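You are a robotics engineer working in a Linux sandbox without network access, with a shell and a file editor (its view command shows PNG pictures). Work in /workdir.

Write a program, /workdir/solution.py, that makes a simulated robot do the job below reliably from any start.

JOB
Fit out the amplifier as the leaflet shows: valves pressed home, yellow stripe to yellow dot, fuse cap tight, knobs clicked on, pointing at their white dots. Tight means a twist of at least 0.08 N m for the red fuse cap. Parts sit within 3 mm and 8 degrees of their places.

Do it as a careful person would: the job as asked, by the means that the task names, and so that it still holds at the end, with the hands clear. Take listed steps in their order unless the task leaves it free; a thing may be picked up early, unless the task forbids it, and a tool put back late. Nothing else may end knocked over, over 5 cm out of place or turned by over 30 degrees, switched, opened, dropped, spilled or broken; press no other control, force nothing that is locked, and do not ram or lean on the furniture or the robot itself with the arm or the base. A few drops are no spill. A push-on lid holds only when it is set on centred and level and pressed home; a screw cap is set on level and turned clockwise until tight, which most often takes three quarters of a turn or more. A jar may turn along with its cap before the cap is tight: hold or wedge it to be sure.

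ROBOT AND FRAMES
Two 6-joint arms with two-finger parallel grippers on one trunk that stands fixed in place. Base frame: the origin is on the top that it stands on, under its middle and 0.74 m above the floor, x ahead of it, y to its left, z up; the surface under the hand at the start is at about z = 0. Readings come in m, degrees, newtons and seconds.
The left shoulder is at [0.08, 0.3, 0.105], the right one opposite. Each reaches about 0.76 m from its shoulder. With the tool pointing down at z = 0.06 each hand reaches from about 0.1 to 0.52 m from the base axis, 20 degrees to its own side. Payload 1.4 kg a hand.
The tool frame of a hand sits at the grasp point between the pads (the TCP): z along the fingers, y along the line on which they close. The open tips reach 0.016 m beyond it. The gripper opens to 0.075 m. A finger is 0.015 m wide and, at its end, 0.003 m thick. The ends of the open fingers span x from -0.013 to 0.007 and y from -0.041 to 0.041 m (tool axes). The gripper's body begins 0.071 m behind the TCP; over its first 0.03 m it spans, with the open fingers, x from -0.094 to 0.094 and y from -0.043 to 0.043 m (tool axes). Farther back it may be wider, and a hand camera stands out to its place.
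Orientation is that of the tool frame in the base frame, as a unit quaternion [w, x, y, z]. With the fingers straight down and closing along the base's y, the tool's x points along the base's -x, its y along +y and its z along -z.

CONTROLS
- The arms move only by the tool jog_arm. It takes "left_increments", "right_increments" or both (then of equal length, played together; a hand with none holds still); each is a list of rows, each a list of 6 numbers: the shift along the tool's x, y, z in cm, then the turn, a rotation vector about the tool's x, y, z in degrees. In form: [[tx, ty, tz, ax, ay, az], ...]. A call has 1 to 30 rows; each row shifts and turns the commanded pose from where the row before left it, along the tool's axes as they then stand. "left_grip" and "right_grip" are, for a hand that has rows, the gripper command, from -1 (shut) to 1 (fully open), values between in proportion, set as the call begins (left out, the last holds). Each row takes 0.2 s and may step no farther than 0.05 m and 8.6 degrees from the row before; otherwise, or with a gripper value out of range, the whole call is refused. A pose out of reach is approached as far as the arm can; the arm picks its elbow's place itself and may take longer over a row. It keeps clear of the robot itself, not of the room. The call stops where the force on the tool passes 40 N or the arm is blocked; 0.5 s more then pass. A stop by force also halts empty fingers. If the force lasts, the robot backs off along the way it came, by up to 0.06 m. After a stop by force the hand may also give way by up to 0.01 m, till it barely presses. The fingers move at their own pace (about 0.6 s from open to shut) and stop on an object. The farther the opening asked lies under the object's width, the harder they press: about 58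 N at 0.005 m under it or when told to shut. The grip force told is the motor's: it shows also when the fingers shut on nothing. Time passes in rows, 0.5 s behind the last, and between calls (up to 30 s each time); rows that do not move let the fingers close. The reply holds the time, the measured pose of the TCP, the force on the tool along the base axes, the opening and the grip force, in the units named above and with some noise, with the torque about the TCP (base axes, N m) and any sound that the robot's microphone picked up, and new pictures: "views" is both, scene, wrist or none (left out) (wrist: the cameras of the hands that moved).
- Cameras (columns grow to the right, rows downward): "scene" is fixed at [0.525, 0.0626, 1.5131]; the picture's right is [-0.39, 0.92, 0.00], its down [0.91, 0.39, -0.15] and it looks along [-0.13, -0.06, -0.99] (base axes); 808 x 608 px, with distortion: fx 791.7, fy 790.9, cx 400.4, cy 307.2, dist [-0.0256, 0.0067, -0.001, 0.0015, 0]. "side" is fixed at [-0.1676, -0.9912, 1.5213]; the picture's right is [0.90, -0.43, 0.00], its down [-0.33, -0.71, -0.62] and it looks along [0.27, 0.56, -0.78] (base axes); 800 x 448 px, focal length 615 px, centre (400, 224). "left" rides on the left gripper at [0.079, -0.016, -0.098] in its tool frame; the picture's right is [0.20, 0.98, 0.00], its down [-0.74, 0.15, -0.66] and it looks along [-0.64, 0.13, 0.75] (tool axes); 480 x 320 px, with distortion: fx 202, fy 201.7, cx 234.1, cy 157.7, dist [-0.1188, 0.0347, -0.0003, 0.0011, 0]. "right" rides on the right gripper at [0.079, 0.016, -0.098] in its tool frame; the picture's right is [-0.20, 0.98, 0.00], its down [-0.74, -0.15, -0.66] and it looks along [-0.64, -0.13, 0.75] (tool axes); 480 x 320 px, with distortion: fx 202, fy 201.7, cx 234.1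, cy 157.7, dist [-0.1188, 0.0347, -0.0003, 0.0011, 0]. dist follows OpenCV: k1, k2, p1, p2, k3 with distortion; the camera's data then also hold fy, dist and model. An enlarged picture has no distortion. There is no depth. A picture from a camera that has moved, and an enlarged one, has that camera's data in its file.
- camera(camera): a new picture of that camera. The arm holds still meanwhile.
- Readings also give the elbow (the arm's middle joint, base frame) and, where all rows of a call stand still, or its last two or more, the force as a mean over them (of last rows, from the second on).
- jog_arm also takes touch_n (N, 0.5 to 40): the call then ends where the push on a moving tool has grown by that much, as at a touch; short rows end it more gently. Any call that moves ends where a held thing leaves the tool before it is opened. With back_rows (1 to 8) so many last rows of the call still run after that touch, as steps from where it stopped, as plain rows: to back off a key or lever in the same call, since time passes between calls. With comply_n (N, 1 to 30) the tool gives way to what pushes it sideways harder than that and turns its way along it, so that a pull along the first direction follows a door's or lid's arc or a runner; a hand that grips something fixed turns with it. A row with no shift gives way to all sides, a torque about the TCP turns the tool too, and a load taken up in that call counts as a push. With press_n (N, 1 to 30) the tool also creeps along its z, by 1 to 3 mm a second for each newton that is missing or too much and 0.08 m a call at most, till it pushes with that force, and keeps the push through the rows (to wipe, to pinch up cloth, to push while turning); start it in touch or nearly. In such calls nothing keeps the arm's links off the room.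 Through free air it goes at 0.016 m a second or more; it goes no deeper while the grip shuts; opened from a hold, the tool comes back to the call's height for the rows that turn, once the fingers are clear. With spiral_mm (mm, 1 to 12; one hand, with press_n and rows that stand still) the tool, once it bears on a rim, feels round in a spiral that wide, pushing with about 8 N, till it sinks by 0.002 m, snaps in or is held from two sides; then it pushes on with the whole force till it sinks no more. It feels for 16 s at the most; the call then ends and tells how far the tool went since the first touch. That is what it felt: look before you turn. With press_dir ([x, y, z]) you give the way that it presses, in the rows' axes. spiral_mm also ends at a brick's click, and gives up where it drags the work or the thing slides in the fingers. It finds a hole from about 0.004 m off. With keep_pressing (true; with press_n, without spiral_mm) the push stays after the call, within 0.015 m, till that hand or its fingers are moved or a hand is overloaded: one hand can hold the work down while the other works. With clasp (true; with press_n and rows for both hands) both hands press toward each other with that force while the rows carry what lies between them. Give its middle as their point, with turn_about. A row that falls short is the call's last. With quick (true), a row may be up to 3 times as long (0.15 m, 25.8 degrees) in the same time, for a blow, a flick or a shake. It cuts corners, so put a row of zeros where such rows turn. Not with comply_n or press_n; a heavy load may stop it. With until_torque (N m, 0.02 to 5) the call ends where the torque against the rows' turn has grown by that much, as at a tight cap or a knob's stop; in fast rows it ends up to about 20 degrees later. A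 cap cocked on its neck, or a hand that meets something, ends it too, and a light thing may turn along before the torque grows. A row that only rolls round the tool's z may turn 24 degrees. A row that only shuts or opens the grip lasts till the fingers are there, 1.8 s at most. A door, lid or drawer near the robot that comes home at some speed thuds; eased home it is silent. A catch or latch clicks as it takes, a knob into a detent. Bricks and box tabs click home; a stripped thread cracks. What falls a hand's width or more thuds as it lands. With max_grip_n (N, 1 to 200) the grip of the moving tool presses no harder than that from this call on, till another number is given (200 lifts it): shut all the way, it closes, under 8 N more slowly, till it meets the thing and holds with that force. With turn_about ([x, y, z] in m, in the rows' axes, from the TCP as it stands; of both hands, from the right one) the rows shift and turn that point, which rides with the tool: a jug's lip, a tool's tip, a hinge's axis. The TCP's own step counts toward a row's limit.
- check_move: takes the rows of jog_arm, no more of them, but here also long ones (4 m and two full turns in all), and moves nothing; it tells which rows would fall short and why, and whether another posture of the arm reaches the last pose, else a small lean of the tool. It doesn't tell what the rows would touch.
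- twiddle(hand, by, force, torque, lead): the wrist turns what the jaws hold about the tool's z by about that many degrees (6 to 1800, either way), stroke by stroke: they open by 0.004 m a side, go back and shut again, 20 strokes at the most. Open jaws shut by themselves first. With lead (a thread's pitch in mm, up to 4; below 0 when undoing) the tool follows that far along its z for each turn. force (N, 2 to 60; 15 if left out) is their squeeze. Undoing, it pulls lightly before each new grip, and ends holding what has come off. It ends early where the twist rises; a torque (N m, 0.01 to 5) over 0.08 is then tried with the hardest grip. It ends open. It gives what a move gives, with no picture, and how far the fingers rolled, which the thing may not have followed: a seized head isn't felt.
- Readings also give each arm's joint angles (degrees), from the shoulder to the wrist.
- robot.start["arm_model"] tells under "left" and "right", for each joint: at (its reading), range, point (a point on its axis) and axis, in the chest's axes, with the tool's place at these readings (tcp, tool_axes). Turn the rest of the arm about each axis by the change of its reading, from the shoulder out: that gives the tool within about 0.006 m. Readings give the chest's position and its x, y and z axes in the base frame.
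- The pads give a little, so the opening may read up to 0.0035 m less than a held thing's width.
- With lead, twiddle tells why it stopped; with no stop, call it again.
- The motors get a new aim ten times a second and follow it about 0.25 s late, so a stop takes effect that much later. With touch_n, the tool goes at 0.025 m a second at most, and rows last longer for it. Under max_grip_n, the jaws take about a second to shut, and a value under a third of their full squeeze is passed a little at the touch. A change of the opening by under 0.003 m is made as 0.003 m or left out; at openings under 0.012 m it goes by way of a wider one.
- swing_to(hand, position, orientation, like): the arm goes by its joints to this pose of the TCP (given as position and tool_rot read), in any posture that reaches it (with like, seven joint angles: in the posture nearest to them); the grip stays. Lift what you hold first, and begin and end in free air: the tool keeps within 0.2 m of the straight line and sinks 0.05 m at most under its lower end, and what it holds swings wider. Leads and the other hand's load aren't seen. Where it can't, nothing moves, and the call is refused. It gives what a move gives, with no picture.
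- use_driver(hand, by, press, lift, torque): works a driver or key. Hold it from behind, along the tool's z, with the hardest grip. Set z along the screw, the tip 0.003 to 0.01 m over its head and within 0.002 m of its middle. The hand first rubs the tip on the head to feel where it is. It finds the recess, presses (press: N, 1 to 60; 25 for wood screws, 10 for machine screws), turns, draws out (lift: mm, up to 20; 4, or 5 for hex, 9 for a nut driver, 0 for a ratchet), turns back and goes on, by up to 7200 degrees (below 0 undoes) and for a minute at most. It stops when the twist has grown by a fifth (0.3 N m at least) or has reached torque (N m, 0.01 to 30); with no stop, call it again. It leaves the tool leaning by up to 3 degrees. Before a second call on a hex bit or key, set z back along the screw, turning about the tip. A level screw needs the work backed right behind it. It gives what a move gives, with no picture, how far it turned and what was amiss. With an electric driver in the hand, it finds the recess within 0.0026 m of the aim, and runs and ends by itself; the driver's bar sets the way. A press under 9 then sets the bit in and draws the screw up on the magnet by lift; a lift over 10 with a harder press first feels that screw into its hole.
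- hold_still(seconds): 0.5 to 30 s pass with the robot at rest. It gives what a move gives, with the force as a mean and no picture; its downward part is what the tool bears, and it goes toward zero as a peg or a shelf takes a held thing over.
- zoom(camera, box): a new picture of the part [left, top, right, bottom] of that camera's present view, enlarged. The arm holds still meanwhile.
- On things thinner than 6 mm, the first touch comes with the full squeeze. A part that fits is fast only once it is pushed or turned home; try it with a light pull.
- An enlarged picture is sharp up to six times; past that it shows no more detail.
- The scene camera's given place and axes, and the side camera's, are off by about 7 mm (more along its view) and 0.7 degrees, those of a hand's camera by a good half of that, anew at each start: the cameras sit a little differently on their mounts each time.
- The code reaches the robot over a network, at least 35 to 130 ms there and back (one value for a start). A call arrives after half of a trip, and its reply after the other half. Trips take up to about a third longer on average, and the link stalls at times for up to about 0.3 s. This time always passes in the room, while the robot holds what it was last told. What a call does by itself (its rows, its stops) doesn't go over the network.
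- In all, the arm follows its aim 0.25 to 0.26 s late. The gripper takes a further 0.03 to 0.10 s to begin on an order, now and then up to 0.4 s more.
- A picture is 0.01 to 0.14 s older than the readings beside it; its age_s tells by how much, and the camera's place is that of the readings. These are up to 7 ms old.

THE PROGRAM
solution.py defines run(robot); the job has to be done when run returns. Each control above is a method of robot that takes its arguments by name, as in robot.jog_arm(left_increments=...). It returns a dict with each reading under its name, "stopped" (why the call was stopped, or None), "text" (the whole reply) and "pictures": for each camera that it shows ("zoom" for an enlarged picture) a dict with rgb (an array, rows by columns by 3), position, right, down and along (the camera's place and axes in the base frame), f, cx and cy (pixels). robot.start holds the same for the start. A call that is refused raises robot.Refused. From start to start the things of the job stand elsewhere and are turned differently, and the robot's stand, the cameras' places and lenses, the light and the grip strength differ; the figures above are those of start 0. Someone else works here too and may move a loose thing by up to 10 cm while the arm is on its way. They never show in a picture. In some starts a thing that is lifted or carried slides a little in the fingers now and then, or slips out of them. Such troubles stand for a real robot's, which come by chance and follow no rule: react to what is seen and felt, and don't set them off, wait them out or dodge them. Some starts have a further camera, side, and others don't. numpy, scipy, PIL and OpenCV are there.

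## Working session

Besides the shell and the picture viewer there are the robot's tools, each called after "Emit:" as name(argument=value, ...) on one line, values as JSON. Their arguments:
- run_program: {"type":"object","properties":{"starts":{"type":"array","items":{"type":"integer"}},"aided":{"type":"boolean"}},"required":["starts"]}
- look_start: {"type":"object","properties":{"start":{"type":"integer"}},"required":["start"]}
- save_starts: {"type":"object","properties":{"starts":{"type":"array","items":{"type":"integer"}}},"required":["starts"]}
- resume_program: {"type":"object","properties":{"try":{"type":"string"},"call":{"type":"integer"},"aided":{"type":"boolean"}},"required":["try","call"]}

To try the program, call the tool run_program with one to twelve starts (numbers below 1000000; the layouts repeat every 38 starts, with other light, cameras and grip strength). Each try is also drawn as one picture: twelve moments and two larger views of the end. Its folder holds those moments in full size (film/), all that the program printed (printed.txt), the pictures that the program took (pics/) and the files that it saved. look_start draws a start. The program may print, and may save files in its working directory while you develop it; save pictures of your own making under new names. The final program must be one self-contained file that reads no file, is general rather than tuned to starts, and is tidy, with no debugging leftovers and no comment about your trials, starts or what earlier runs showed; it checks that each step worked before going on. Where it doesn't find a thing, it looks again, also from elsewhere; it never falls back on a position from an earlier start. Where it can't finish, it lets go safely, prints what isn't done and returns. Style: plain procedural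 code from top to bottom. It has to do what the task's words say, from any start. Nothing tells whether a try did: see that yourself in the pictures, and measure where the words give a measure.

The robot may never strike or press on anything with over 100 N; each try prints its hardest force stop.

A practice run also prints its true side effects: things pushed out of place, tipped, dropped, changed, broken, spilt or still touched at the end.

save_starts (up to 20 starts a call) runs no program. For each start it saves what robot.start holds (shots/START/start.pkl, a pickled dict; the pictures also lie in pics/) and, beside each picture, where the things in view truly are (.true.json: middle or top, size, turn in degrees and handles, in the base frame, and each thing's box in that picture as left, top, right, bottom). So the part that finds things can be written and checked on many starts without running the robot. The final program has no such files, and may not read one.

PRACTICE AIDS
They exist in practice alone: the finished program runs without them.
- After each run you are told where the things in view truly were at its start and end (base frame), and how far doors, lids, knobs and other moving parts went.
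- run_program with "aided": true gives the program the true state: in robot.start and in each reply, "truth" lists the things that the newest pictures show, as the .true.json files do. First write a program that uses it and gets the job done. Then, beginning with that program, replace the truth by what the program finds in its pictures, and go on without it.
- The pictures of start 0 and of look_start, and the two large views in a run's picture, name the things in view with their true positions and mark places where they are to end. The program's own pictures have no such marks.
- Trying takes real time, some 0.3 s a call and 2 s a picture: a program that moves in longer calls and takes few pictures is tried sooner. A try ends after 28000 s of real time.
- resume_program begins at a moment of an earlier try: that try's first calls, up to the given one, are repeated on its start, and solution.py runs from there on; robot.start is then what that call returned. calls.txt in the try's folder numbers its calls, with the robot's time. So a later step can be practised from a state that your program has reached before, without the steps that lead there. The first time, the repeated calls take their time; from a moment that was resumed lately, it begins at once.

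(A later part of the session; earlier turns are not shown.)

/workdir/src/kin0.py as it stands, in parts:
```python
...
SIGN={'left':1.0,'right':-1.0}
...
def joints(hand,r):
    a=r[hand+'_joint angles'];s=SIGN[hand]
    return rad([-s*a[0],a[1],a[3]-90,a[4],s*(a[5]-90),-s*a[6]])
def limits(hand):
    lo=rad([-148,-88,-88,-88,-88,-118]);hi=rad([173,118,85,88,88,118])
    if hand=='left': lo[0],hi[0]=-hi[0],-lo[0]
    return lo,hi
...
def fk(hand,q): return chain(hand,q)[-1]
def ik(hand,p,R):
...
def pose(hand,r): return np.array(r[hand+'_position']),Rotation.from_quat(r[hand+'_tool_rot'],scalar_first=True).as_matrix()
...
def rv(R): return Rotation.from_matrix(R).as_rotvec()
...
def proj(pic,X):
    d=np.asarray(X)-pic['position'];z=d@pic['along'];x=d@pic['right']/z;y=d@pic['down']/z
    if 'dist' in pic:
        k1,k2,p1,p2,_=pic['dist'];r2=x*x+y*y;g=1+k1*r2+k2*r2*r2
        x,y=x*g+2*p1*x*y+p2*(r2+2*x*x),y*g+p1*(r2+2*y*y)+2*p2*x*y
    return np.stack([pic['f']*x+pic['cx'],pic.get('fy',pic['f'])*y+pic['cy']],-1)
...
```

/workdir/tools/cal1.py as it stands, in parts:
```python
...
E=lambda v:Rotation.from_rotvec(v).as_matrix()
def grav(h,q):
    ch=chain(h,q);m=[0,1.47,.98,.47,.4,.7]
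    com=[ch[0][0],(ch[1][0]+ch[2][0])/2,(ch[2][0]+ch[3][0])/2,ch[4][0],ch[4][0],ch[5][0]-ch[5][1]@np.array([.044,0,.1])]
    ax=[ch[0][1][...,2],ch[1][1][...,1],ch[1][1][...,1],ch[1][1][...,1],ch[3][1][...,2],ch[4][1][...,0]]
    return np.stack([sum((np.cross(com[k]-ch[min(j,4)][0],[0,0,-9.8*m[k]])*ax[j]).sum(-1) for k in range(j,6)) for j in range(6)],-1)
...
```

```bash
cd /workdir
cat > tools/cal3.py <<'E'
exec(open('tools/cal1.py').read().split('for st in')[0])
for st in(0,38):
  for h in SIGN:
    d=[x for x in D if x[0]==st and x[1]==h]
    P=np.array([pose(h,x[2])[0] for x in d]);R=np.array([pose(h,x[2])[1] for x in d]);q0=np.array([joints(h,x[2]) for x in d])
    Cp=np.array([x[4][0] for x in d]);CR=np.array([x[4][1] for x in d])
    Gp=np.array([x[3][0] for x in d]);GR=np.array([x[3][1] for x in d])
    cp=np.einsum('nji,nj->ni',R,Gp-P).mean(0);cR=Rotation.from_matrix(R.transpose(0,2,1)@GR).mean().as_matrix()
    Rg=GR@cR.T;Pg=Gp-Rg@cp
    Pj,Rj=fk(h,q0)
    print(st,h,'pic-read',((Pg-P)*1000).std(0),'joint-read',((Pj-P)*1000).std(0),((Pj-P)*1000).mean(0),'pic-joint',((Pg-Pj)*1000).std(0))
    for src,q in(('read',ik(h,P,R)[0]),('pic',ik(h,Pg,Rg)[0]),('readpos+picrot',ik(h,P,Rg)[0]),('joint',q0)):
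        g=grav(h,q);sg=np.sign(np.diff(q,axis=0,prepend=q[:1]));B=np.array([.06,.3*SIGN[h],.06])
        def res(x):
            dq=x[:6]+g*x[13:19]+sg*x[19:25]
            p,r=fk(h,q+dq);p=p+r@(cp+x[6:9]);r=r@E(x[9:12])@cR;p=p+[0,0,x[12]]
            p=(p-B)@E([*x[37:39],0]).T+B;r=E([*x[37:39],0])@r;p=p+[*x[40:42],0]
            return np.r_[((p-Cp)*1000).ravel(),(np.degrees(rv(r@CR.transpose(0,2,1)))*5).ravel(),x*5]
        r=least_squares(res,np.zeros(43));n=len(d)*3;x=r.x
        print('  %-14s'%src,'%.2f mm %.3f deg'%(r.fun[:n].std(),r.fun[n:2*n].std()/5),np.degrees(x[19:25]),np.degrees(x[14:18]),np.degrees(x[37:39]))
log=pickle.load(open('runs/007_start0/log.pkl','rb'))
for h,full,z in log[:12:2]+log[12:14]:
    if h=='scene':continue
    v,u=np.mgrid[:z['rgb'].shape[0],:z['rgb'].shape[1]]
    X=z['position']+z['along']+((u-z['cx'])/z['f'])[...,None]*z['right']+((v-z['cy'])/z['f'])[...,None]*z['down']
    m=proj(full,X).astype(np.float32);a=cv2.remap(full['rgb'].mean(2).astype(np.float32),m[...,0],m[...,1],cv2.INTER_CUBIC);b=cv2.GaussianBlur(z['rgb'].mean(2).astype(np.float32),(0,0),1.5)
    W=cv2.findTransformECC(a,b,np.eye(2,3,dtype=np.float32),cv2.MOTION_TRANSLATION)[1]
    k=z['f']/full['f'];print('zoom %.2f'%k,W[:,2],'corner convention predicts %.2f'%(.5*k-.5))
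E
python3 tools/cal3.py
```

```text
0 left pic-read [0.19 0.16 0.19] joint-read [0.21 0.19 0.26] [-0.03  0.01 -0.09] pic-joint [0.23 0.19 0.28]
  read           0.48 mm 0.092 deg [-0.09  0.    0.01  0.   -0.01 -0.01] [0.03 0.07 0.36 1.01] [ 0.03 -1.37]
  pic            0.46 mm 0.085 deg [-0.09 -0.   -0.   -0.01 -0.   -0.02] [0.03 0.06 0.31 0.98] [ 0.09 -1.4 ]
  readpos+picrot 0.46 mm 0.086 deg [-0.09 -0.    0.01 -0.01 -0.   -0.01] [0.03 0.09 0.3  1.  ] [ 0.07 -1.39]
  joint          0.51 mm 0.093 deg [-0.1   0.01 -0.01 -0.01  0.   -0.01] [0.03 0.11 0.29 0.99] [ 0.08 -1.37]
0 right pic-read [0.16 0.2  0.16] joint-read [0.18 0.2  0.25] [ 0.02  0.   -0.08] pic-joint [0.22 0.26 0.28]
  read           0.43 mm 0.101 deg [-0.1  -0.03 -0.04 -0.03  0.02 -0.01] [0.04 0.01 0.12 0.81] [ 0.1  -1.15]
  pic            0.43 mm 0.090 deg [-0.09 -0.04 -0.04 -0.02  0.04 -0.01] [0.04 0.04 0.12 0.78] [ 0.08 -1.15]
  readpos+picrot 0.44 mm 0.091 deg [-0.09 -0.03 -0.03 -0.02  0.03 -0.01] [0.04 0.06 0.11 0.78] [ 0.08 -1.15]
  joint          0.44 mm 0.100 deg [-0.09 -0.03 -0.04 -0.03  0.04 -0.01] [0.04 0.03 0.13 0.97] [ 0.07 -1.14]
38 left pic-read [0.15 0.22 0.25] joint-read [0.19 0.2  0.25] [ 0.01 -0.02 -0.07] pic-joint [0.22 0.27 0.34]
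  read           0.43 mm 0.085 deg [-0.1  -0.04 -0.01 -0.   -0.01 -0.01] [0.05 0.07 0.37 1.08] [-0.05 -1.28]
  pic            0.47 mm 0.079 deg [-0.1  -0.04 -0.03  0.   -0.03 -0.01] [0.06 0.1  0.31 1.11] [-0.1  -1.29]
  readpos+picrot 0.43 mm 0.079 deg [-0.1  -0.03 -0.02  0.   -0.03 -0.01] [0.06 0.1  0.31 1.09] [-0.08 -1.3 ]
  joint          0.44 mm 0.081 deg [-0.1  -0.02 -0.01  0.   -0.03 -0.03] [0.05 0.03 0.33 1.2 ] [-0.05 -1.3 ]
38 right pic-read [0.18 0.22 0.19] joint-read [0.18 0.2  0.33] [ 0.01 -0.02 -0.05] pic-joint [0.21 0.2  0.33]
  read           0.46 mm 0.101 deg [-0.07 -0.03 -0.02 -0.01  0.04 -0.  ] [0.04 0.07 0.11 0.67] [ 0.04 -1.05]
  pic            0.47 mm 0.099 deg [-0.08 -0.04 -0.03 -0.01  0.04 -0.  ] [0.04 0.01 0.21 0.95] [ 0.05 -1.18]
  readpos+picrot 0.47 mm 0.098 deg [-0.07 -0.03 -0.02 -0.01  0.04 -0.01] [0.04 0.04 0.18 0.9 ] [ 0.06 -1.14]
  joint          0.48 mm 0.100 deg [-0.07 -0.03  0.01  0.02  0.04 -0.01] [ 0.04 -0.    0.21  0.89] [ 0.09 -1.09]
zoom 2.68 [0.2  1.06] corner convention predicts 0.84
zoom 1.79 [0.66 0.36] corner convention predicts 0.40
zoom 4.41 [1.98 1.49] corner convention predicts 1.71
zoom 6.80 [3.97 1.67] corner convention predicts 2.90
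zoom 5.37 [0.75 3.12] corner convention predicts 2.19
zoom 4.19 [1.45 2.91] corner convention predicts 1.60
```

```bash
cd /workdir
mkdir -p old; mv src/e?.py old/; cat > src/a_geometry.py <<'E'
"""Fit out the valve amplifier as its leaflet shows.

The chassis is the measuring standard: the fixed cameras and both arms are
calibrated against its sockets, and all poses (4x4 matrices, metres) live in
the frame that results.  Each part is then found, picked up, set down and
gripped anew where its final grip is out of reach, fitted, and checked.
"""
from types import SimpleNamespace

import cv2
import numpy as np
from scipy import ndimage
from scipy.optimize import least_squares
from scipy.spatial import ConvexHull
from scipy.spatial.transform import Rotation

MM = 0.001
DEG = np.pi / 180
UP = np.array([0.0, 0.0, 1.0])

S = SimpleNamespace()  # what is known of the robot and the table during a run


class Setback(Exception):
    """A step did not work out; the caller looks again and tries anew."""


# ---------------------------------------------------------------- poses

def turn(axis, angle):
    """Rotation(s) about the x (0), y (1) or z (2) axis."""
    angle = np.asarray(angle, float)
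    i, j = (axis + 1) % 3, (axis + 2) % 3
    pose = np.zeros(angle.shape + (4, 4))
    pose[..., axis, axis] = pose[..., 3, 3] = 1
    pose[..., i, i] = pose[..., j, j] = np.cos(angle)
    pose[..., j, i] = np.sin(angle)
    pose[..., i, j] = -pose[..., j, i]
    return pose


def shift(vector):
    vector = np.asarray(vector, float)
    pose = np.tile(np.eye(4), vector.shape[:-1] + (1, 1))
    pose[..., :3, 3] = vector
    return pose


def lifted(pose, height):
    return shift(np.multiply.outer(height, UP)) @ pose


def inverse(pose):
    result = pose.copy()
    result[..., :3, :3] = np.swapaxes(pose[..., :3, :3], -1, -2)
    result[..., :3, 3] = -(result[..., :3, :3] @ pose[..., :3, 3:])[..., 0]
    return result


def carry(pose, points):
    """Points (m, 3) moved by one pose or by many."""
    points = np.asarray(points, float)
    moved = np.atleast_2d(points) @ np.swapaxes(pose[..., :3, :3], -1, -2) + pose[..., None, :3, 3]
    return moved[..., 0, :] if points.ndim == 1 else moved


def from_vector(vector):
    """Pose from a shift and a rotation vector."""
    pose = shift(vector[..., :3])
    pose[..., :3, :3] = Rotation.from_rotvec(vector[..., 3:]).as_matrix()
    return pose


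def to_vector(pose):
    return np.concatenate([pose[..., :3, 3], Rotation.from_matrix(pose[..., :3, :3]).as_rotvec()], -1)


def length(vector):
    return np.linalg.norm(vector, axis=-1)


def unit(vector):
    return vector / np.maximum(length(vector), 1e-12)[..., None]


def wrap(angle):
    return (angle + np.pi) % (2 * np.pi) - np.pi


def heading(pose):
    return np.arctan2(pose[..., 1, 0], pose[..., 0, 0])


def lean(pose):
    """Angle between a pose's z axis and the vertical."""
    return np.arccos(np.clip(pose[..., 2, 2], -1, 1))


def upright(pose):
    """The pose with its lean taken out by the shortest turn."""
    axis = unit(np.cross(pose[:3, 2], UP) + [1e-12, 0, 0])
    result = from_vector(np.r_[0, 0, 0, axis * lean(pose)]) @ pose
    result[:3, 3] = pose[:3, 3]
    return result


def lattice(*axes):
    """All combinations of the given coordinates, one per row."""
    return np.stack(np.meshgrid(*axes, indexing="ij"), -1).reshape(-1, len(axes))


# ---------------------------------------------------------------- arm kinematics

SIDE = {"left": 1.0, "right": -1.0}
OTHER = {"left": "right", "right": "left"}
UPPER_ARM, FOREARM, WRIST = 0.264, np.array([0.245, 0.0, 0.06]), 0.074
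FLANGE = turn(1, np.pi / 2) @ shift([0.044, 0.0, 0.1663])
STIFFNESS = np.array([80.0, 80.0, 80.0, 10.0, 10.0, 10.0])  # N m / rad
LINK_MASS = np.array([1.47, 0.98, 0.87, 0.7])
JOINT_AXIS = (2, 1, 1, 1, 2, 0)
LOW = np.array([-148, -88, -88, -88, -88, -118]) * DEG
HIGH = np.array([148, 118, 85, 88, 88, 118]) * DEG


def shoulder(hand):
    return np.array([0.06, 0.3 * SIDE[hand], 0.105])


def link_frames(hand, joints):
    """Nominal frames of the six joints, then of the tool."""
    steps = (shoulder(hand), [0.02, 0, 0], [0, 0, UPPER_ARM], FOREARM, [WRIST, 0, 0], [0, 0, 0])
    frames = [np.eye(4)]
    for k, step in enumerate(steps):
        frames.append(frames[-1] @ shift(step) @ turn(JOINT_AXIS[k], joints[..., k]))
    return frames[1:] + [frames[-1] @ FLANGE]


def nominal_joints(hand, pose):
    """Joint angles for a tool pose, and whether the arm is long enough for it."""
    wrist = pose @ inverse(FLANGE)
    reach = wrist[..., :3, 3] - shoulder(hand)
    swing = np.arctan2(reach[..., 1], reach[..., 0])
    axes = turn(2, -swing) @ wrist
    pitch = np.arctan2(-axes[..., 2, 0], axes[..., 0, 0])
    out = np.hypot(reach[..., 0], reach[..., 1]) - 0.02 - WRIST * np.cos(pitch)
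    up = reach[..., 2] + WRIST * np.sin(pitch)
    span, fore = np.hypot(out, up), length(FOREARM)
    at_shoulder = (UPPER_ARM ** 2 + span ** 2 - fore ** 2) / (2 * UPPER_ARM * span)
    at_elbow = (span ** 2 - UPPER_ARM ** 2 - fore ** 2) / (2 * UPPER_ARM * fore)
    second = np.arctan2(out, up) - np.arccos(np.clip(at_shoulder, -1, 1))
    third = np.arccos(np.clip(at_elbow, -1, 1)) - np.arctan2(FOREARM[0], FOREARM[2])
    joints = np.stack([swing, second, third, wrap(pitch - second - third),
                       np.arcsin(np.clip(axes[..., 1, 0], -1, 1)),
                       np.arctan2(-axes[..., 1, 2], axes[..., 1, 1])], -1)
    return joints, np.abs(at_elbow) < 1


def joint_torques(frames, point, force):
    """Torque about each joint of a force that acts at a point."""
    return np.stack([(np.cross(point - frame[..., :3, 3], force) * frame[..., :3, axis]).sum(-1)
                     for frame, axis in zip(frames, JOINT_AXIS)], -1)


def gravity_torques(hand, joints):
    frames = link_frames(hand, joints)
    origin = [frame[..., :3, 3] for frame in frames]
    centres = ((origin[1] + origin[2]) / 2, (origin[2] + origin[3]) / 2, origin[4],
               carry(frames[6], [-0.044, 0, -0.1]))
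    return sum(joint_torques(frames, centre, -9.8 * mass * UP) * (np.arange(6) <= last)
               for centre, mass, last in zip(centres, LINK_MASS, (1, 2, 3, 5)))


def true_frames(hand, joints, errors=None):
    """Where the links truly are at these joint readings.

    `errors` has four rows: joint zeros, joint sag per N m, the pose error of
    the arm's base, and that of the camera's mount.
    """
    zero, sag, base, _ = S.arm[hand].errors if errors is None else errors
    base = shift(shoulder(hand)) @ from_vector(base) @ shift(-shoulder(hand))
    return [base @ frame for frame in link_frames(hand, joints + zero + sag * gravity_torques(hand, joints))]


def tool_at(hand, joints):
    return true_frames(hand, joints)[6]


def joints_for(hand, pose):
    """Joint readings at which the tool truly has a pose, and their room to the joint limits."""
    zero, sag, base, _ = S.arm[hand].errors
    base = shift(shoulder(hand)) @ from_vector(base) @ shift(-shoulder(hand))
    joints, reached = nominal_joints(hand, inverse(base) @ pose)
    joints = joints - zero - sag * gravity_torques(hand, joints - zero)
    straight = joints[..., 2] + np.arctan2(FOREARM[0], FOREARM[2]) - 12 * DEG
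    room = np.minimum(np.minimum(joints - LOW, HIGH - joints).min(-1), straight)
    return joints, np.where(reached, room, -1.0)
E
cat > old/g1.py <<'E'
import pickle
def run(robot):
    s=robot.start;cmd={}
    def rows(h,poses):
        out=[]
        for T in poses:
            v=to_vector(inverse(cmd[h])@T);out.append([float(a) for a in np.r_[v[:3]*100,v[3:]/DEG]]);cmd[h]=T
        return out
    paths={}
    for h in SIDE:
        T=shift(s[h+'_position']);T[:3,:3]=Rotation.from_quat(s[h+'_tool_rot'],scalar_first=True).as_matrix();cmd[h]=T
        P=[lifted(T,.13*k/8)@turn(1,-35*DEG*k/8) for k in range(1,9)]
        q0=nominal_joints(h,P[-1])[0];q1=np.array([100*SIDE[h],-50,20,70,0,0])*DEG
        qm=q1.copy();qm[0]=q0[0]
        P+=list(link_frames(h,np.linspace(q0,qm,9)[1:])[6])+list(link_frames(h,np.linspace(qm,q1,15)[1:])[6])
        paths[h+'_increments']=rows(h,P)
    r=robot.jog_arm(**paths,views='both');print(r['stopped'])
    D={'start':s,'reply':r}
    for cam in('scene','side'):
        if cam not in s['pictures']:continue
        H,W=s['pictures'][cam]['rgb'].shape[:2]
        D[cam]=[robot.zoom(camera=cam,box=[0,0,W,H])]
        if cam=='scene':
            for i in range(3):
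                for j in range(3):
                    D[cam].append(robot.zoom(camera=cam,box=[int(W*.32*i),int(H*.32*j),int(W*(.32*i+.36)),int(H*(.32*j+.36))]))
    pickle.dump(D,open('survey.pkl','wb'))
E
cat src/a_geometry.py old/g1.py > solution.py
```

```text
(no output)
```

Emit:
run_program(starts=[0,10], aided=true)

```text
start 0: the program ran to its end; ended at 8 s after 12 calls; force stops 0; side effects: none; picture: runs/009_start0/film.png
truly, at the start (base frame, m): amplifier chassis middle [0.406, 0.035, 0.052], turned -90.0 degrees; screening can middle [0.338, -0.37, 0.04], turned -59.0 degrees; screening can middle [0.409, -0.247, 0.04], turned -169.0 degrees; cartridge fuse middle [0.335, -0.277, 0.02], turned -96.0 degrees; tall valve middle [0.28, 0.439, 0.015], turned -173.0 degrees; tall valve middle [0.36, 0.269, 0.057], turned -90.0 degrees; tall valve middle [0.513, 0.287, 0.015], turned -21.0 degrees; tall valve middle [0.449, 0.411, 0.015], turned -91.0 degrees; fat valve middle [0.612, 0.208, 0.023], turned 152.0 degrees; short valve middle [0.165, 0.198, 0.016], turned -12.0 degrees; short valve middle [0.341, -0.217, 0.041], turned -96.0 degrees; red fuse cap middle [0.238, -0.312, 0.013], turned -86.0 degrees; cream knob middle [0.251, -0.034, 0.009], turned -177.0 degrees; cream knob middle [0.206, -0.143, 0.009], turned -41.0 degrees; cream knob middle [0.202, -0.194, 0.009], turned 161.0 degrees; large valve block middle [0.36, 0.302, 0.009], turned -90.0 degrees
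truly, at the end (base frame, m): amplifier chassis middle [0.406, 0.035, 0.052], turned -90.0 degrees; screening can middle [0.338, -0.37, 0.04], turned -59.0 degrees; screening can middle [0.409, -0.247, 0.04], turned -169.0 degrees; tall valve middle [0.28, 0.439, 0.015], turned -173.0 degrees; tall valve middle [0.36, 0.269, 0.057], turned -90.0 degrees; tall valve middle [0.513, 0.287, 0.015], turned -21.0 degrees; tall valve middle [0.449, 0.411, 0.015], turned -91.0 degrees; fat valve middle [0.612, 0.208, 0.023], turned 152.0 degrees; short valve middle [0.165, 0.198, 0.016], turned -12.0 degrees; short valve middle [0.341, -0.217, 0.041], turned -96.0 degrees; red fuse cap middle [0.238, -0.312, 0.013], turned -86.0 degrees; cream knob middle [0.251, -0.034, 0.009], turned -177.0 degrees; cream knob middle [0.206, -0.143, 0.009], turned -41.0 degrees; cream knob middle [0.202, -0.194, 0.009], turned 161.0 degrees; brass thumb nut middle [0.212, 0.72, 0.008], turned -90.0 degrees; large valve block middle [0.36, 0.302, 0.009], turned -90.0 degrees
None

start 10: the program crashed; ended at 0 s after 1 calls; force stops 0; side effects: none; picture: runs/009_start10/film.png
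truly, at the start (base frame, m): amplifier chassis middle [0.349, 0.066, 0.052], turned 1.0 degrees; screening can middle [0.297, -0.27, 0.04], turned -94.0 degrees; screening can middle [0.24, -0.183, 0.04], turned 88.0 degrees; cartridge fuse middle [0.442, -0.207, 0.02], turned -97.0 degrees; tall valve middle [0.208, 0.449, 0.016], turned 114.0 degrees; tall valve middle [0.374, 0.237, 0.015], turned -5.0 degrees; tall valve middle [0.346, 0.514, 0.015], turned 23.0 degrees; tall valve middle [0.604, 0.359, 0.015], turned 68.0 degrees; fat valve middle [0.543, 0.235, 0.023], turned -135.0 degrees; short valve middle [0.125, 0.311, 0.016], turned 8.0 degrees; short valve middle [0.449, -0.147, 0.041], turned -97.0 degrees; red fuse cap middle [0.336, -0.175, 0.013], turned -31.0 degrees; cream knob middle [0.258, -0.11, 0.009], turned -68.0 degrees; cream knob middle [0.122, -0.04, 0.009], turned 165.0 degrees; cream knob middle [0.098, -0.126, 0.009], turned -85.0 degrees; small valve block middle [0.446, -0.174, 0.009], turned -97.0 degrees
truly, at the end (base frame, m): amplifier chassis middle [0.349, 0.066, 0.052], turned 1.0 degrees; screening can middle [0.297, -0.27, 0.04], turned -94.0 degrees; screening can middle [0.24, -0.183, 0.04], turned 88.0 degrees; cartridge fuse middle [0.442, -0.207, 0.02], turned -97.0 degrees; tall valve middle [0.208, 0.449, 0.016], turned 114.0 degrees; tall valve middle [0.374, 0.237, 0.015], turned -5.0 degrees; tall valve middle [0.346, 0.514, 0.015], turned 23.0 degrees; tall valve middle [0.604, 0.359, 0.015], turned 68.0 degrees; fat valve middle [0.543, 0.235, 0.023], turned -135.0 degrees; short valve middle [0.125, 0.311, 0.016], turned 8.0 degrees; short valve middle [0.449, -0.147, 0.041], turned -97.0 degrees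; red fuse cap middle [0.336, -0.175, 0.013], turned -31.0 degrees; cream knob middle [0.258, -0.11, 0.009], turned -68.0 degrees; cream knob middle [0.122, -0.04, 0.009], turned 165.0 degrees; cream knob middle [0.098, -0.126, 0.009], turned -85.0 degrees; small valve block middle [0.446, -0.174, 0.009], turned -97.0 degrees
Traceback (most recent call last):
  File "solution.py", line 213, in run
    r=robot.jog_arm(**paths,views='both');print(r['stopped'])
Refused: row 12 steps farther than a row can; nothing moved
```

```bash
cd /workdir; python3 -c "
import pickle,cv2,numpy as np
t=[]
for s in(0,10):
    D=pickle.load(open(f'runs/009_start{s}/survey.pkl','rb'));t.append(D['scene'][0]['pictures']['zoom']['rgb'])
print(D['reply'].keys(),D['scene'][0].keys())
for x in D['scene'][0]['truth']:
    if 'leaf' in x['name'] or 'block' in x['name']:print(x)
print([x['name'] for x in D['reply']['truth']])
cv2.imwrite('view/a.png',np.hstack(t)[...,::-1])
"
```

```text
Traceback (most recent call last):
  File "<string>", line 5, in <module>
    D=pickle.load(open(f'runs/009_start{s}/survey.pkl','rb'));t.append(D['scene'][0]['pictures']['zoom']['rgb'])
                  ~~~~^^^^^^^^^^^^^^^^^^^^^^^^^^^^^^^^^^^^^^
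FileNotFoundError: [Errno 2] No such file or directory: 'runs/009_start10/survey.pkl'
```

View /workdir/view/a.png

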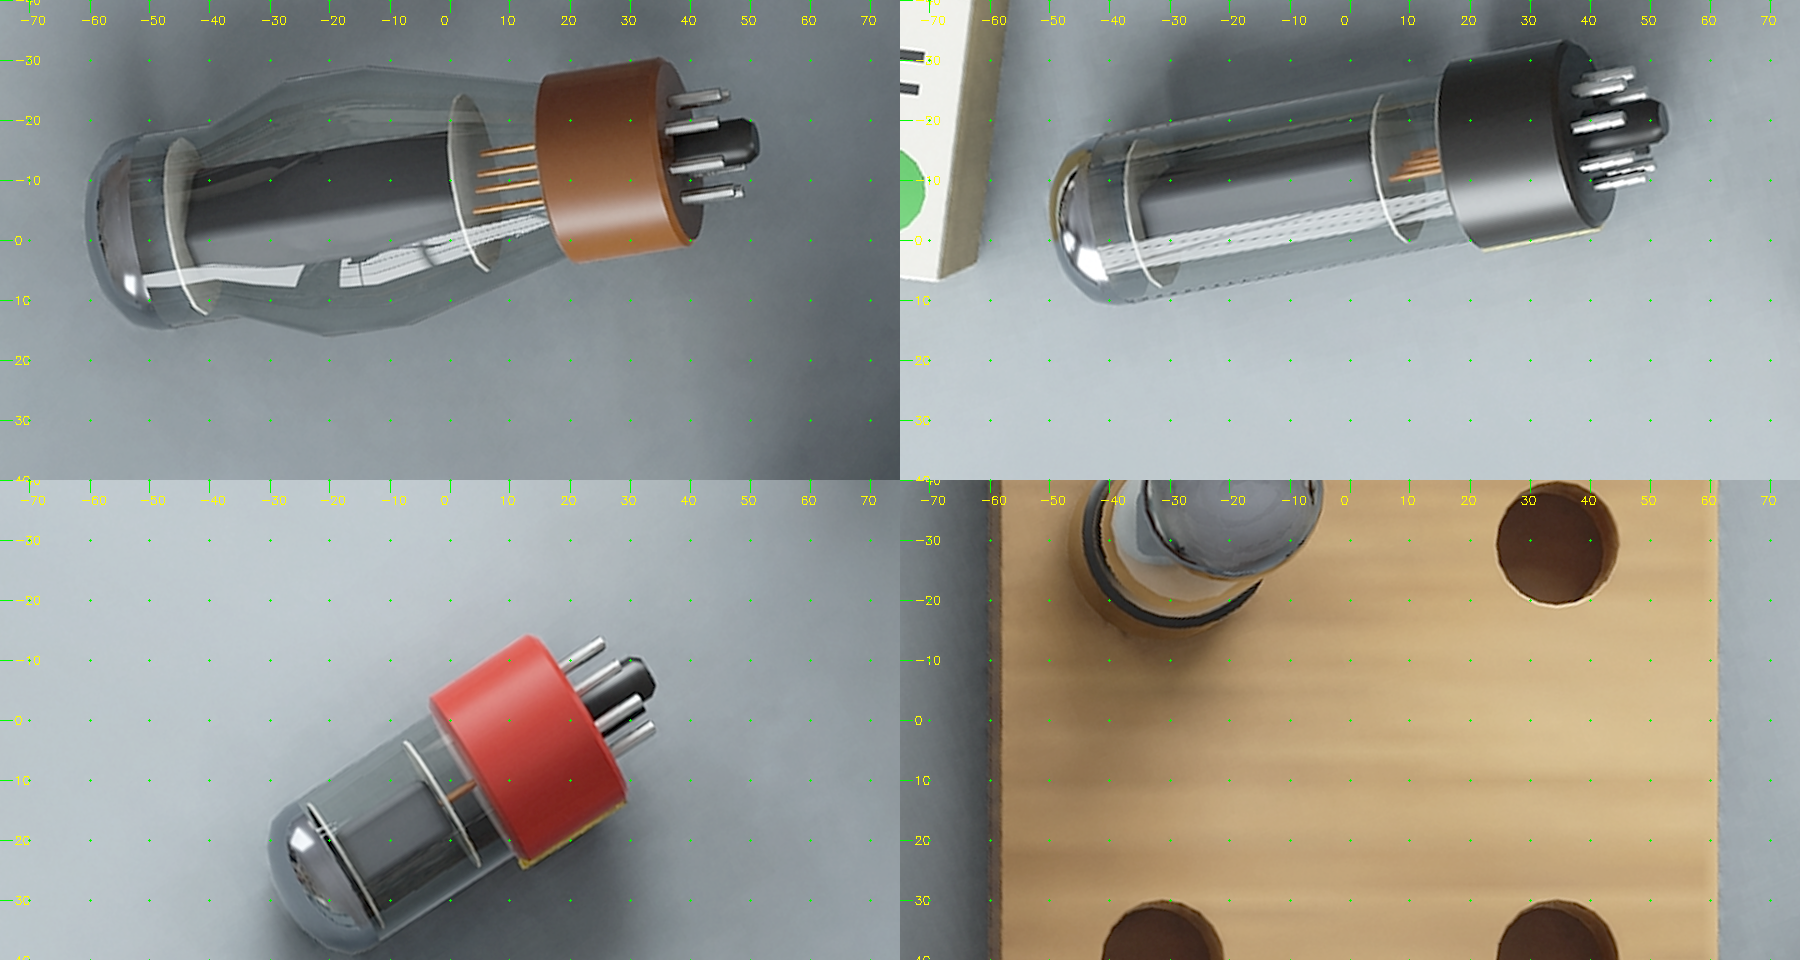

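```bash
cd /workdir && ls && cat src/a_geometry.py && cat old/g1.py
```

```text
old
pics
runs
shots
solution.py
src
start0
tools
view
"""Fit out the valve amplifier as its leaflet shows.

The chassis is the measuring standard: the fixed cameras and both arms are
calibrated against its sockets, and all poses (4x4 matrices, metres) live in
the frame that results.  Each part is then found, picked up, set down and
gripped anew where its final grip is out of reach, fitted, and checked.
"""
from types import SimpleNamespace

import cv2
import numpy as np
from scipy import ndimage
from scipy.optimize import least_squares
from scipy.spatial import ConvexHull
from scipy.spatial.transform import Rotation

MM = 0.001
DEG = np.pi / 180
UP = np.array([0.0, 0.0, 1.0])

S = SimpleNamespace()  # what is known of the robot and the table during a run


class Setback(Exception):
    """A step did not work out; the caller looks again and tries anew."""


# ---------------------------------------------------------------- poses

def turn(axis, angle):
    """Rotation(s) about the x (0), y (1) or z (2) axis."""
    angle = np.asarray(angle, float)
    i, j = (axis + 1) % 3, (axis + 2) % 3
    pose = np.zeros(angle.shape + (4, 4))
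    pose[..., axis, axis] = pose[..., 3, 3] = 1
    pose[..., i, i] = pose[..., j, j] = np.cos(angle)
    pose[..., j, i] = np.sin(angle)
    pose[..., i, j] = -pose[..., j, i]
    return pose


def shift(vector):
    vector = np.asarray(vector, float)
    pose = np.tile(np.eye(4), vector.shape[:-1] + (1, 1))
    pose[..., :3, 3] = vector
    return pose


def lifted(pose, height):
    return shift(np.multiply.outer(height, UP)) @ pose


def inverse(pose):
    result = pose.copy()
    result[..., :3, :3] = np.swapaxes(pose[..., :3, :3], -1, -2)
    result[..., :3, 3] = -(result[..., :3, :3] @ pose[..., :3, 3:])[..., 0]
    return result


def carry(pose, points):
    """Points (m, 3) moved by one pose or by many."""
    points = np.asarray(points, float)
    moved = np.atleast_2d(points) @ np.swapaxes(pose[..., :3, :3], -1, -2) + pose[..., None, :3, 3]
    return moved[..., 0, :] if points.ndim == 1 else moved


def from_vector(vector):
    """Pose from a shift and a rotation vector."""
    pose = shift(vector[..., :3])
    pose[..., :3, :3] = Rotation.from_rotvec(vector[..., 3:]).as_matrix()
    return pose


def to_vector(pose):
    return np.concatenate([pose[..., :3, 3], Rotation.from_matrix(pose[..., :3, :3]).as_rotvec()], -1)


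def length(vector):
    return np.linalg.norm(vector, axis=-1)


def unit(vector):
    return vector / np.maximum(length(vector), 1e-12)[..., None]


def wrap(angle):
    return (angle + np.pi) % (2 * np.pi) - np.pi


def heading(pose):
    return np.arctan2(pose[..., 1, 0], pose[..., 0, 0])


def lean(pose):
    """Angle between a pose's z axis and the vertical."""
    return np.arccos(np.clip(pose[..., 2, 2], -1, 1))


def upright(pose):
    """The pose with its lean taken out by the shortest turn."""
    axis = unit(np.cross(pose[:3, 2], UP) + [1e-12, 0, 0])
    result = from_vector(np.r_[0, 0, 0, axis * lean(pose)]) @ pose
    result[:3, 3] = pose[:3, 3]
    return result


def lattice(*axes):
    """All combinations of the given coordinates, one per row."""
    return np.stack(np.meshgrid(*axes, indexing="ij"), -1).reshape(-1, len(axes))


# ---------------------------------------------------------------- arm kinematics

SIDE = {"left": 1.0, "right": -1.0}
OTHER = {"left": "right", "right": "left"}
UPPER_ARM, FOREARM, WRIST = 0.264, np.array([0.245, 0.0, 0.06]), 0.074
FLANGE = turn(1, np.pi / 2) @ shift([0.044, 0.0, 0.1663])
STIFFNESS = np.array([80.0, 80.0, 80.0, 10.0, 10.0, 10.0])  # N m / rad
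LINK_MASS = np.array([1.47, 0.98, 0.87, 0.7])
JOINT_AXIS = (2, 1, 1, 1, 2, 0)
LOW = np.array([-148, -88, -88, -88, -88, -118]) * DEG
HIGH = np.array([148, 118, 85, 88, 88, 118]) * DEG


def shoulder(hand):
    return np.array([0.06, 0.3 * SIDE[hand], 0.105])


def link_frames(hand, joints):
    """Nominal frames of the six joints, then of the tool."""
    steps = (shoulder(hand), [0.02, 0, 0], [0, 0, UPPER_ARM], FOREARM, [WRIST, 0, 0], [0, 0, 0])
    frames = [np.eye(4)]
    for k, step in enumerate(steps):
        frames.append(frames[-1] @ shift(step) @ turn(JOINT_AXIS[k], joints[..., k]))
    return frames[1:] + [frames[-1] @ FLANGE]


def nominal_joints(hand, pose):
    """Joint angles for a tool pose, and whether the arm is long enough for it."""
    wrist = pose @ inverse(FLANGE)
    reach = wrist[..., :3, 3] - shoulder(hand)
    swing = np.arctan2(reach[..., 1], reach[..., 0])
    axes = turn(2, -swing) @ wrist
    pitch = np.arctan2(-axes[..., 2, 0], axes[..., 0, 0])
    out = np.hypot(reach[..., 0], reach[..., 1]) - 0.02 - WRIST * np.cos(pitch)
    up = reach[..., 2] + WRIST * np.sin(pitch)
    span, fore = np.hypot(out, up), length(FOREARM)
    at_shoulder = (UPPER_ARM ** 2 + span ** 2 - fore ** 2) / (2 * UPPER_ARM * span)
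    at_elbow = (span ** 2 - UPPER_ARM ** 2 - fore ** 2) / (2 * UPPER_ARM * fore)
    second = np.arctan2(out, up) - np.arccos(np.clip(at_shoulder, -1, 1))
    third = np.arccos(np.clip(at_elbow, -1, 1)) - np.arctan2(FOREARM[0], FOREARM[2])
    joints = np.stack([swing, second, third, wrap(pitch - second - third),
                       np.arcsin(np.clip(axes[..., 1, 0], -1, 1)),
                       np.arctan2(-axes[..., 1, 2], axes[..., 1, 1])], -1)
    return joints, np.abs(at_elbow) < 1


def joint_torques(frames, point, force):
    """Torque about each joint of a force that acts at a point."""
    return np.stack([(np.cross(point - frame[..., :3, 3], force) * frame[..., :3, axis]).sum(-1)
                     for frame, axis in zip(frames, JOINT_AXIS)], -1)


def gravity_torques(hand, joints):
    frames = link_frames(hand, joints)
    origin = [frame[..., :3, 3] for frame in frames]
    centres = ((origin[1] + origin[2]) / 2, (origin[2] + origin[3]) / 2, origin[4],
               carry(frames[6], [-0.044, 0, -0.1]))
    return sum(joint_torques(frames, centre, -9.8 * mass * UP) * (np.arange(6) <= last)
               for centre, mass, last in zip(centres, LINK_MASS, (1, 2, 3, 5)))


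def true_frames(hand, joints, errors=None):
    """Where the links truly are at these joint readings.

    `errors` has four rows: joint zeros, joint sag per N m, the pose error of
    the arm's base, and that of the camera's mount.
    """
    zero, sag, base, _ = S.arm[hand].errors if errors is None else errors
    base = shift(shoulder(hand)) @ from_vector(base) @ shift(-shoulder(hand))
    return [base @ frame for frame in link_frames(hand, joints + zero + sag * gravity_torques(hand, joints))]


def tool_at(hand, joints):
    return true_frames(hand, joints)[6]


def joints_for(hand, pose):
    """Joint readings at which the tool truly has a pose, and their room to the joint limits."""
    zero, sag, base, _ = S.arm[hand].errors
    base = shift(shoulder(hand)) @ from_vector(base) @ shift(-shoulder(hand))
    joints, reached = nominal_joints(hand, inverse(base) @ pose)
    joints = joints - zero - sag * gravity_torques(hand, joints - zero)
    straight = joints[..., 2] + np.arctan2(FOREARM[0], FOREARM[2]) - 12 * DEG
    room = np.minimum(np.minimum(joints - LOW, HIGH - joints).min(-1), straight)
    return joints, np.where(reached, room, -1.0)
import pickle
def run(robot):
    s=robot.start;cmd={}
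    def rows(h,poses):
        out=[]
        for T in poses:
            v=to_vector(inverse(cmd[h])@T);out.append([float(a) for a in np.r_[v[:3]*100,v[3:]/DEG]]);cmd[h]=T
        return out
    paths={}
    for h in SIDE:
        T=shift(s[h+'_position']);T[:3,:3]=Rotation.from_quat(s[h+'_tool_rot'],scalar_first=True).as_matrix();cmd[h]=T
        P=[lifted(T,.13*k/8)@turn(1,-35*DEG*k/8) for k in range(1,9)]
        q0=nominal_joints(h,P[-1])[0];q1=np.array([100*SIDE[h],-50,20,70,0,0])*DEG
        qm=q1.copy();qm[0]=q0[0]
        P+=list(link_frames(h,np.linspace(q0,qm,9)[1:])[6])+list(link_frames(h,np.linspace(qm,q1,15)[1:])[6])
        paths[h+'_increments']=rows(h,P)
    r=robot.jog_arm(**paths,views='both');print(r['stopped'])
    D={'start':s,'reply':r}
    for cam in('scene','side'):
        if cam not in s['pictures']:continue
        H,W=s['pictures'][cam]['rgb'].shape[:2]
        D[cam]=[robot.zoom(camera=cam,box=[0,0,W,H])]
        if cam=='scene':
            for i in range(3):
                for j in range(3):
                    D[cam].append(robot.zoom(camera=cam,box=[int(W*.32*i),int(H*.32*j),int(W*(.32*i+.36)),int(H*(.32*j+.36))]))
    pickle.dump(D,open('survey.pkl','wb'))
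```

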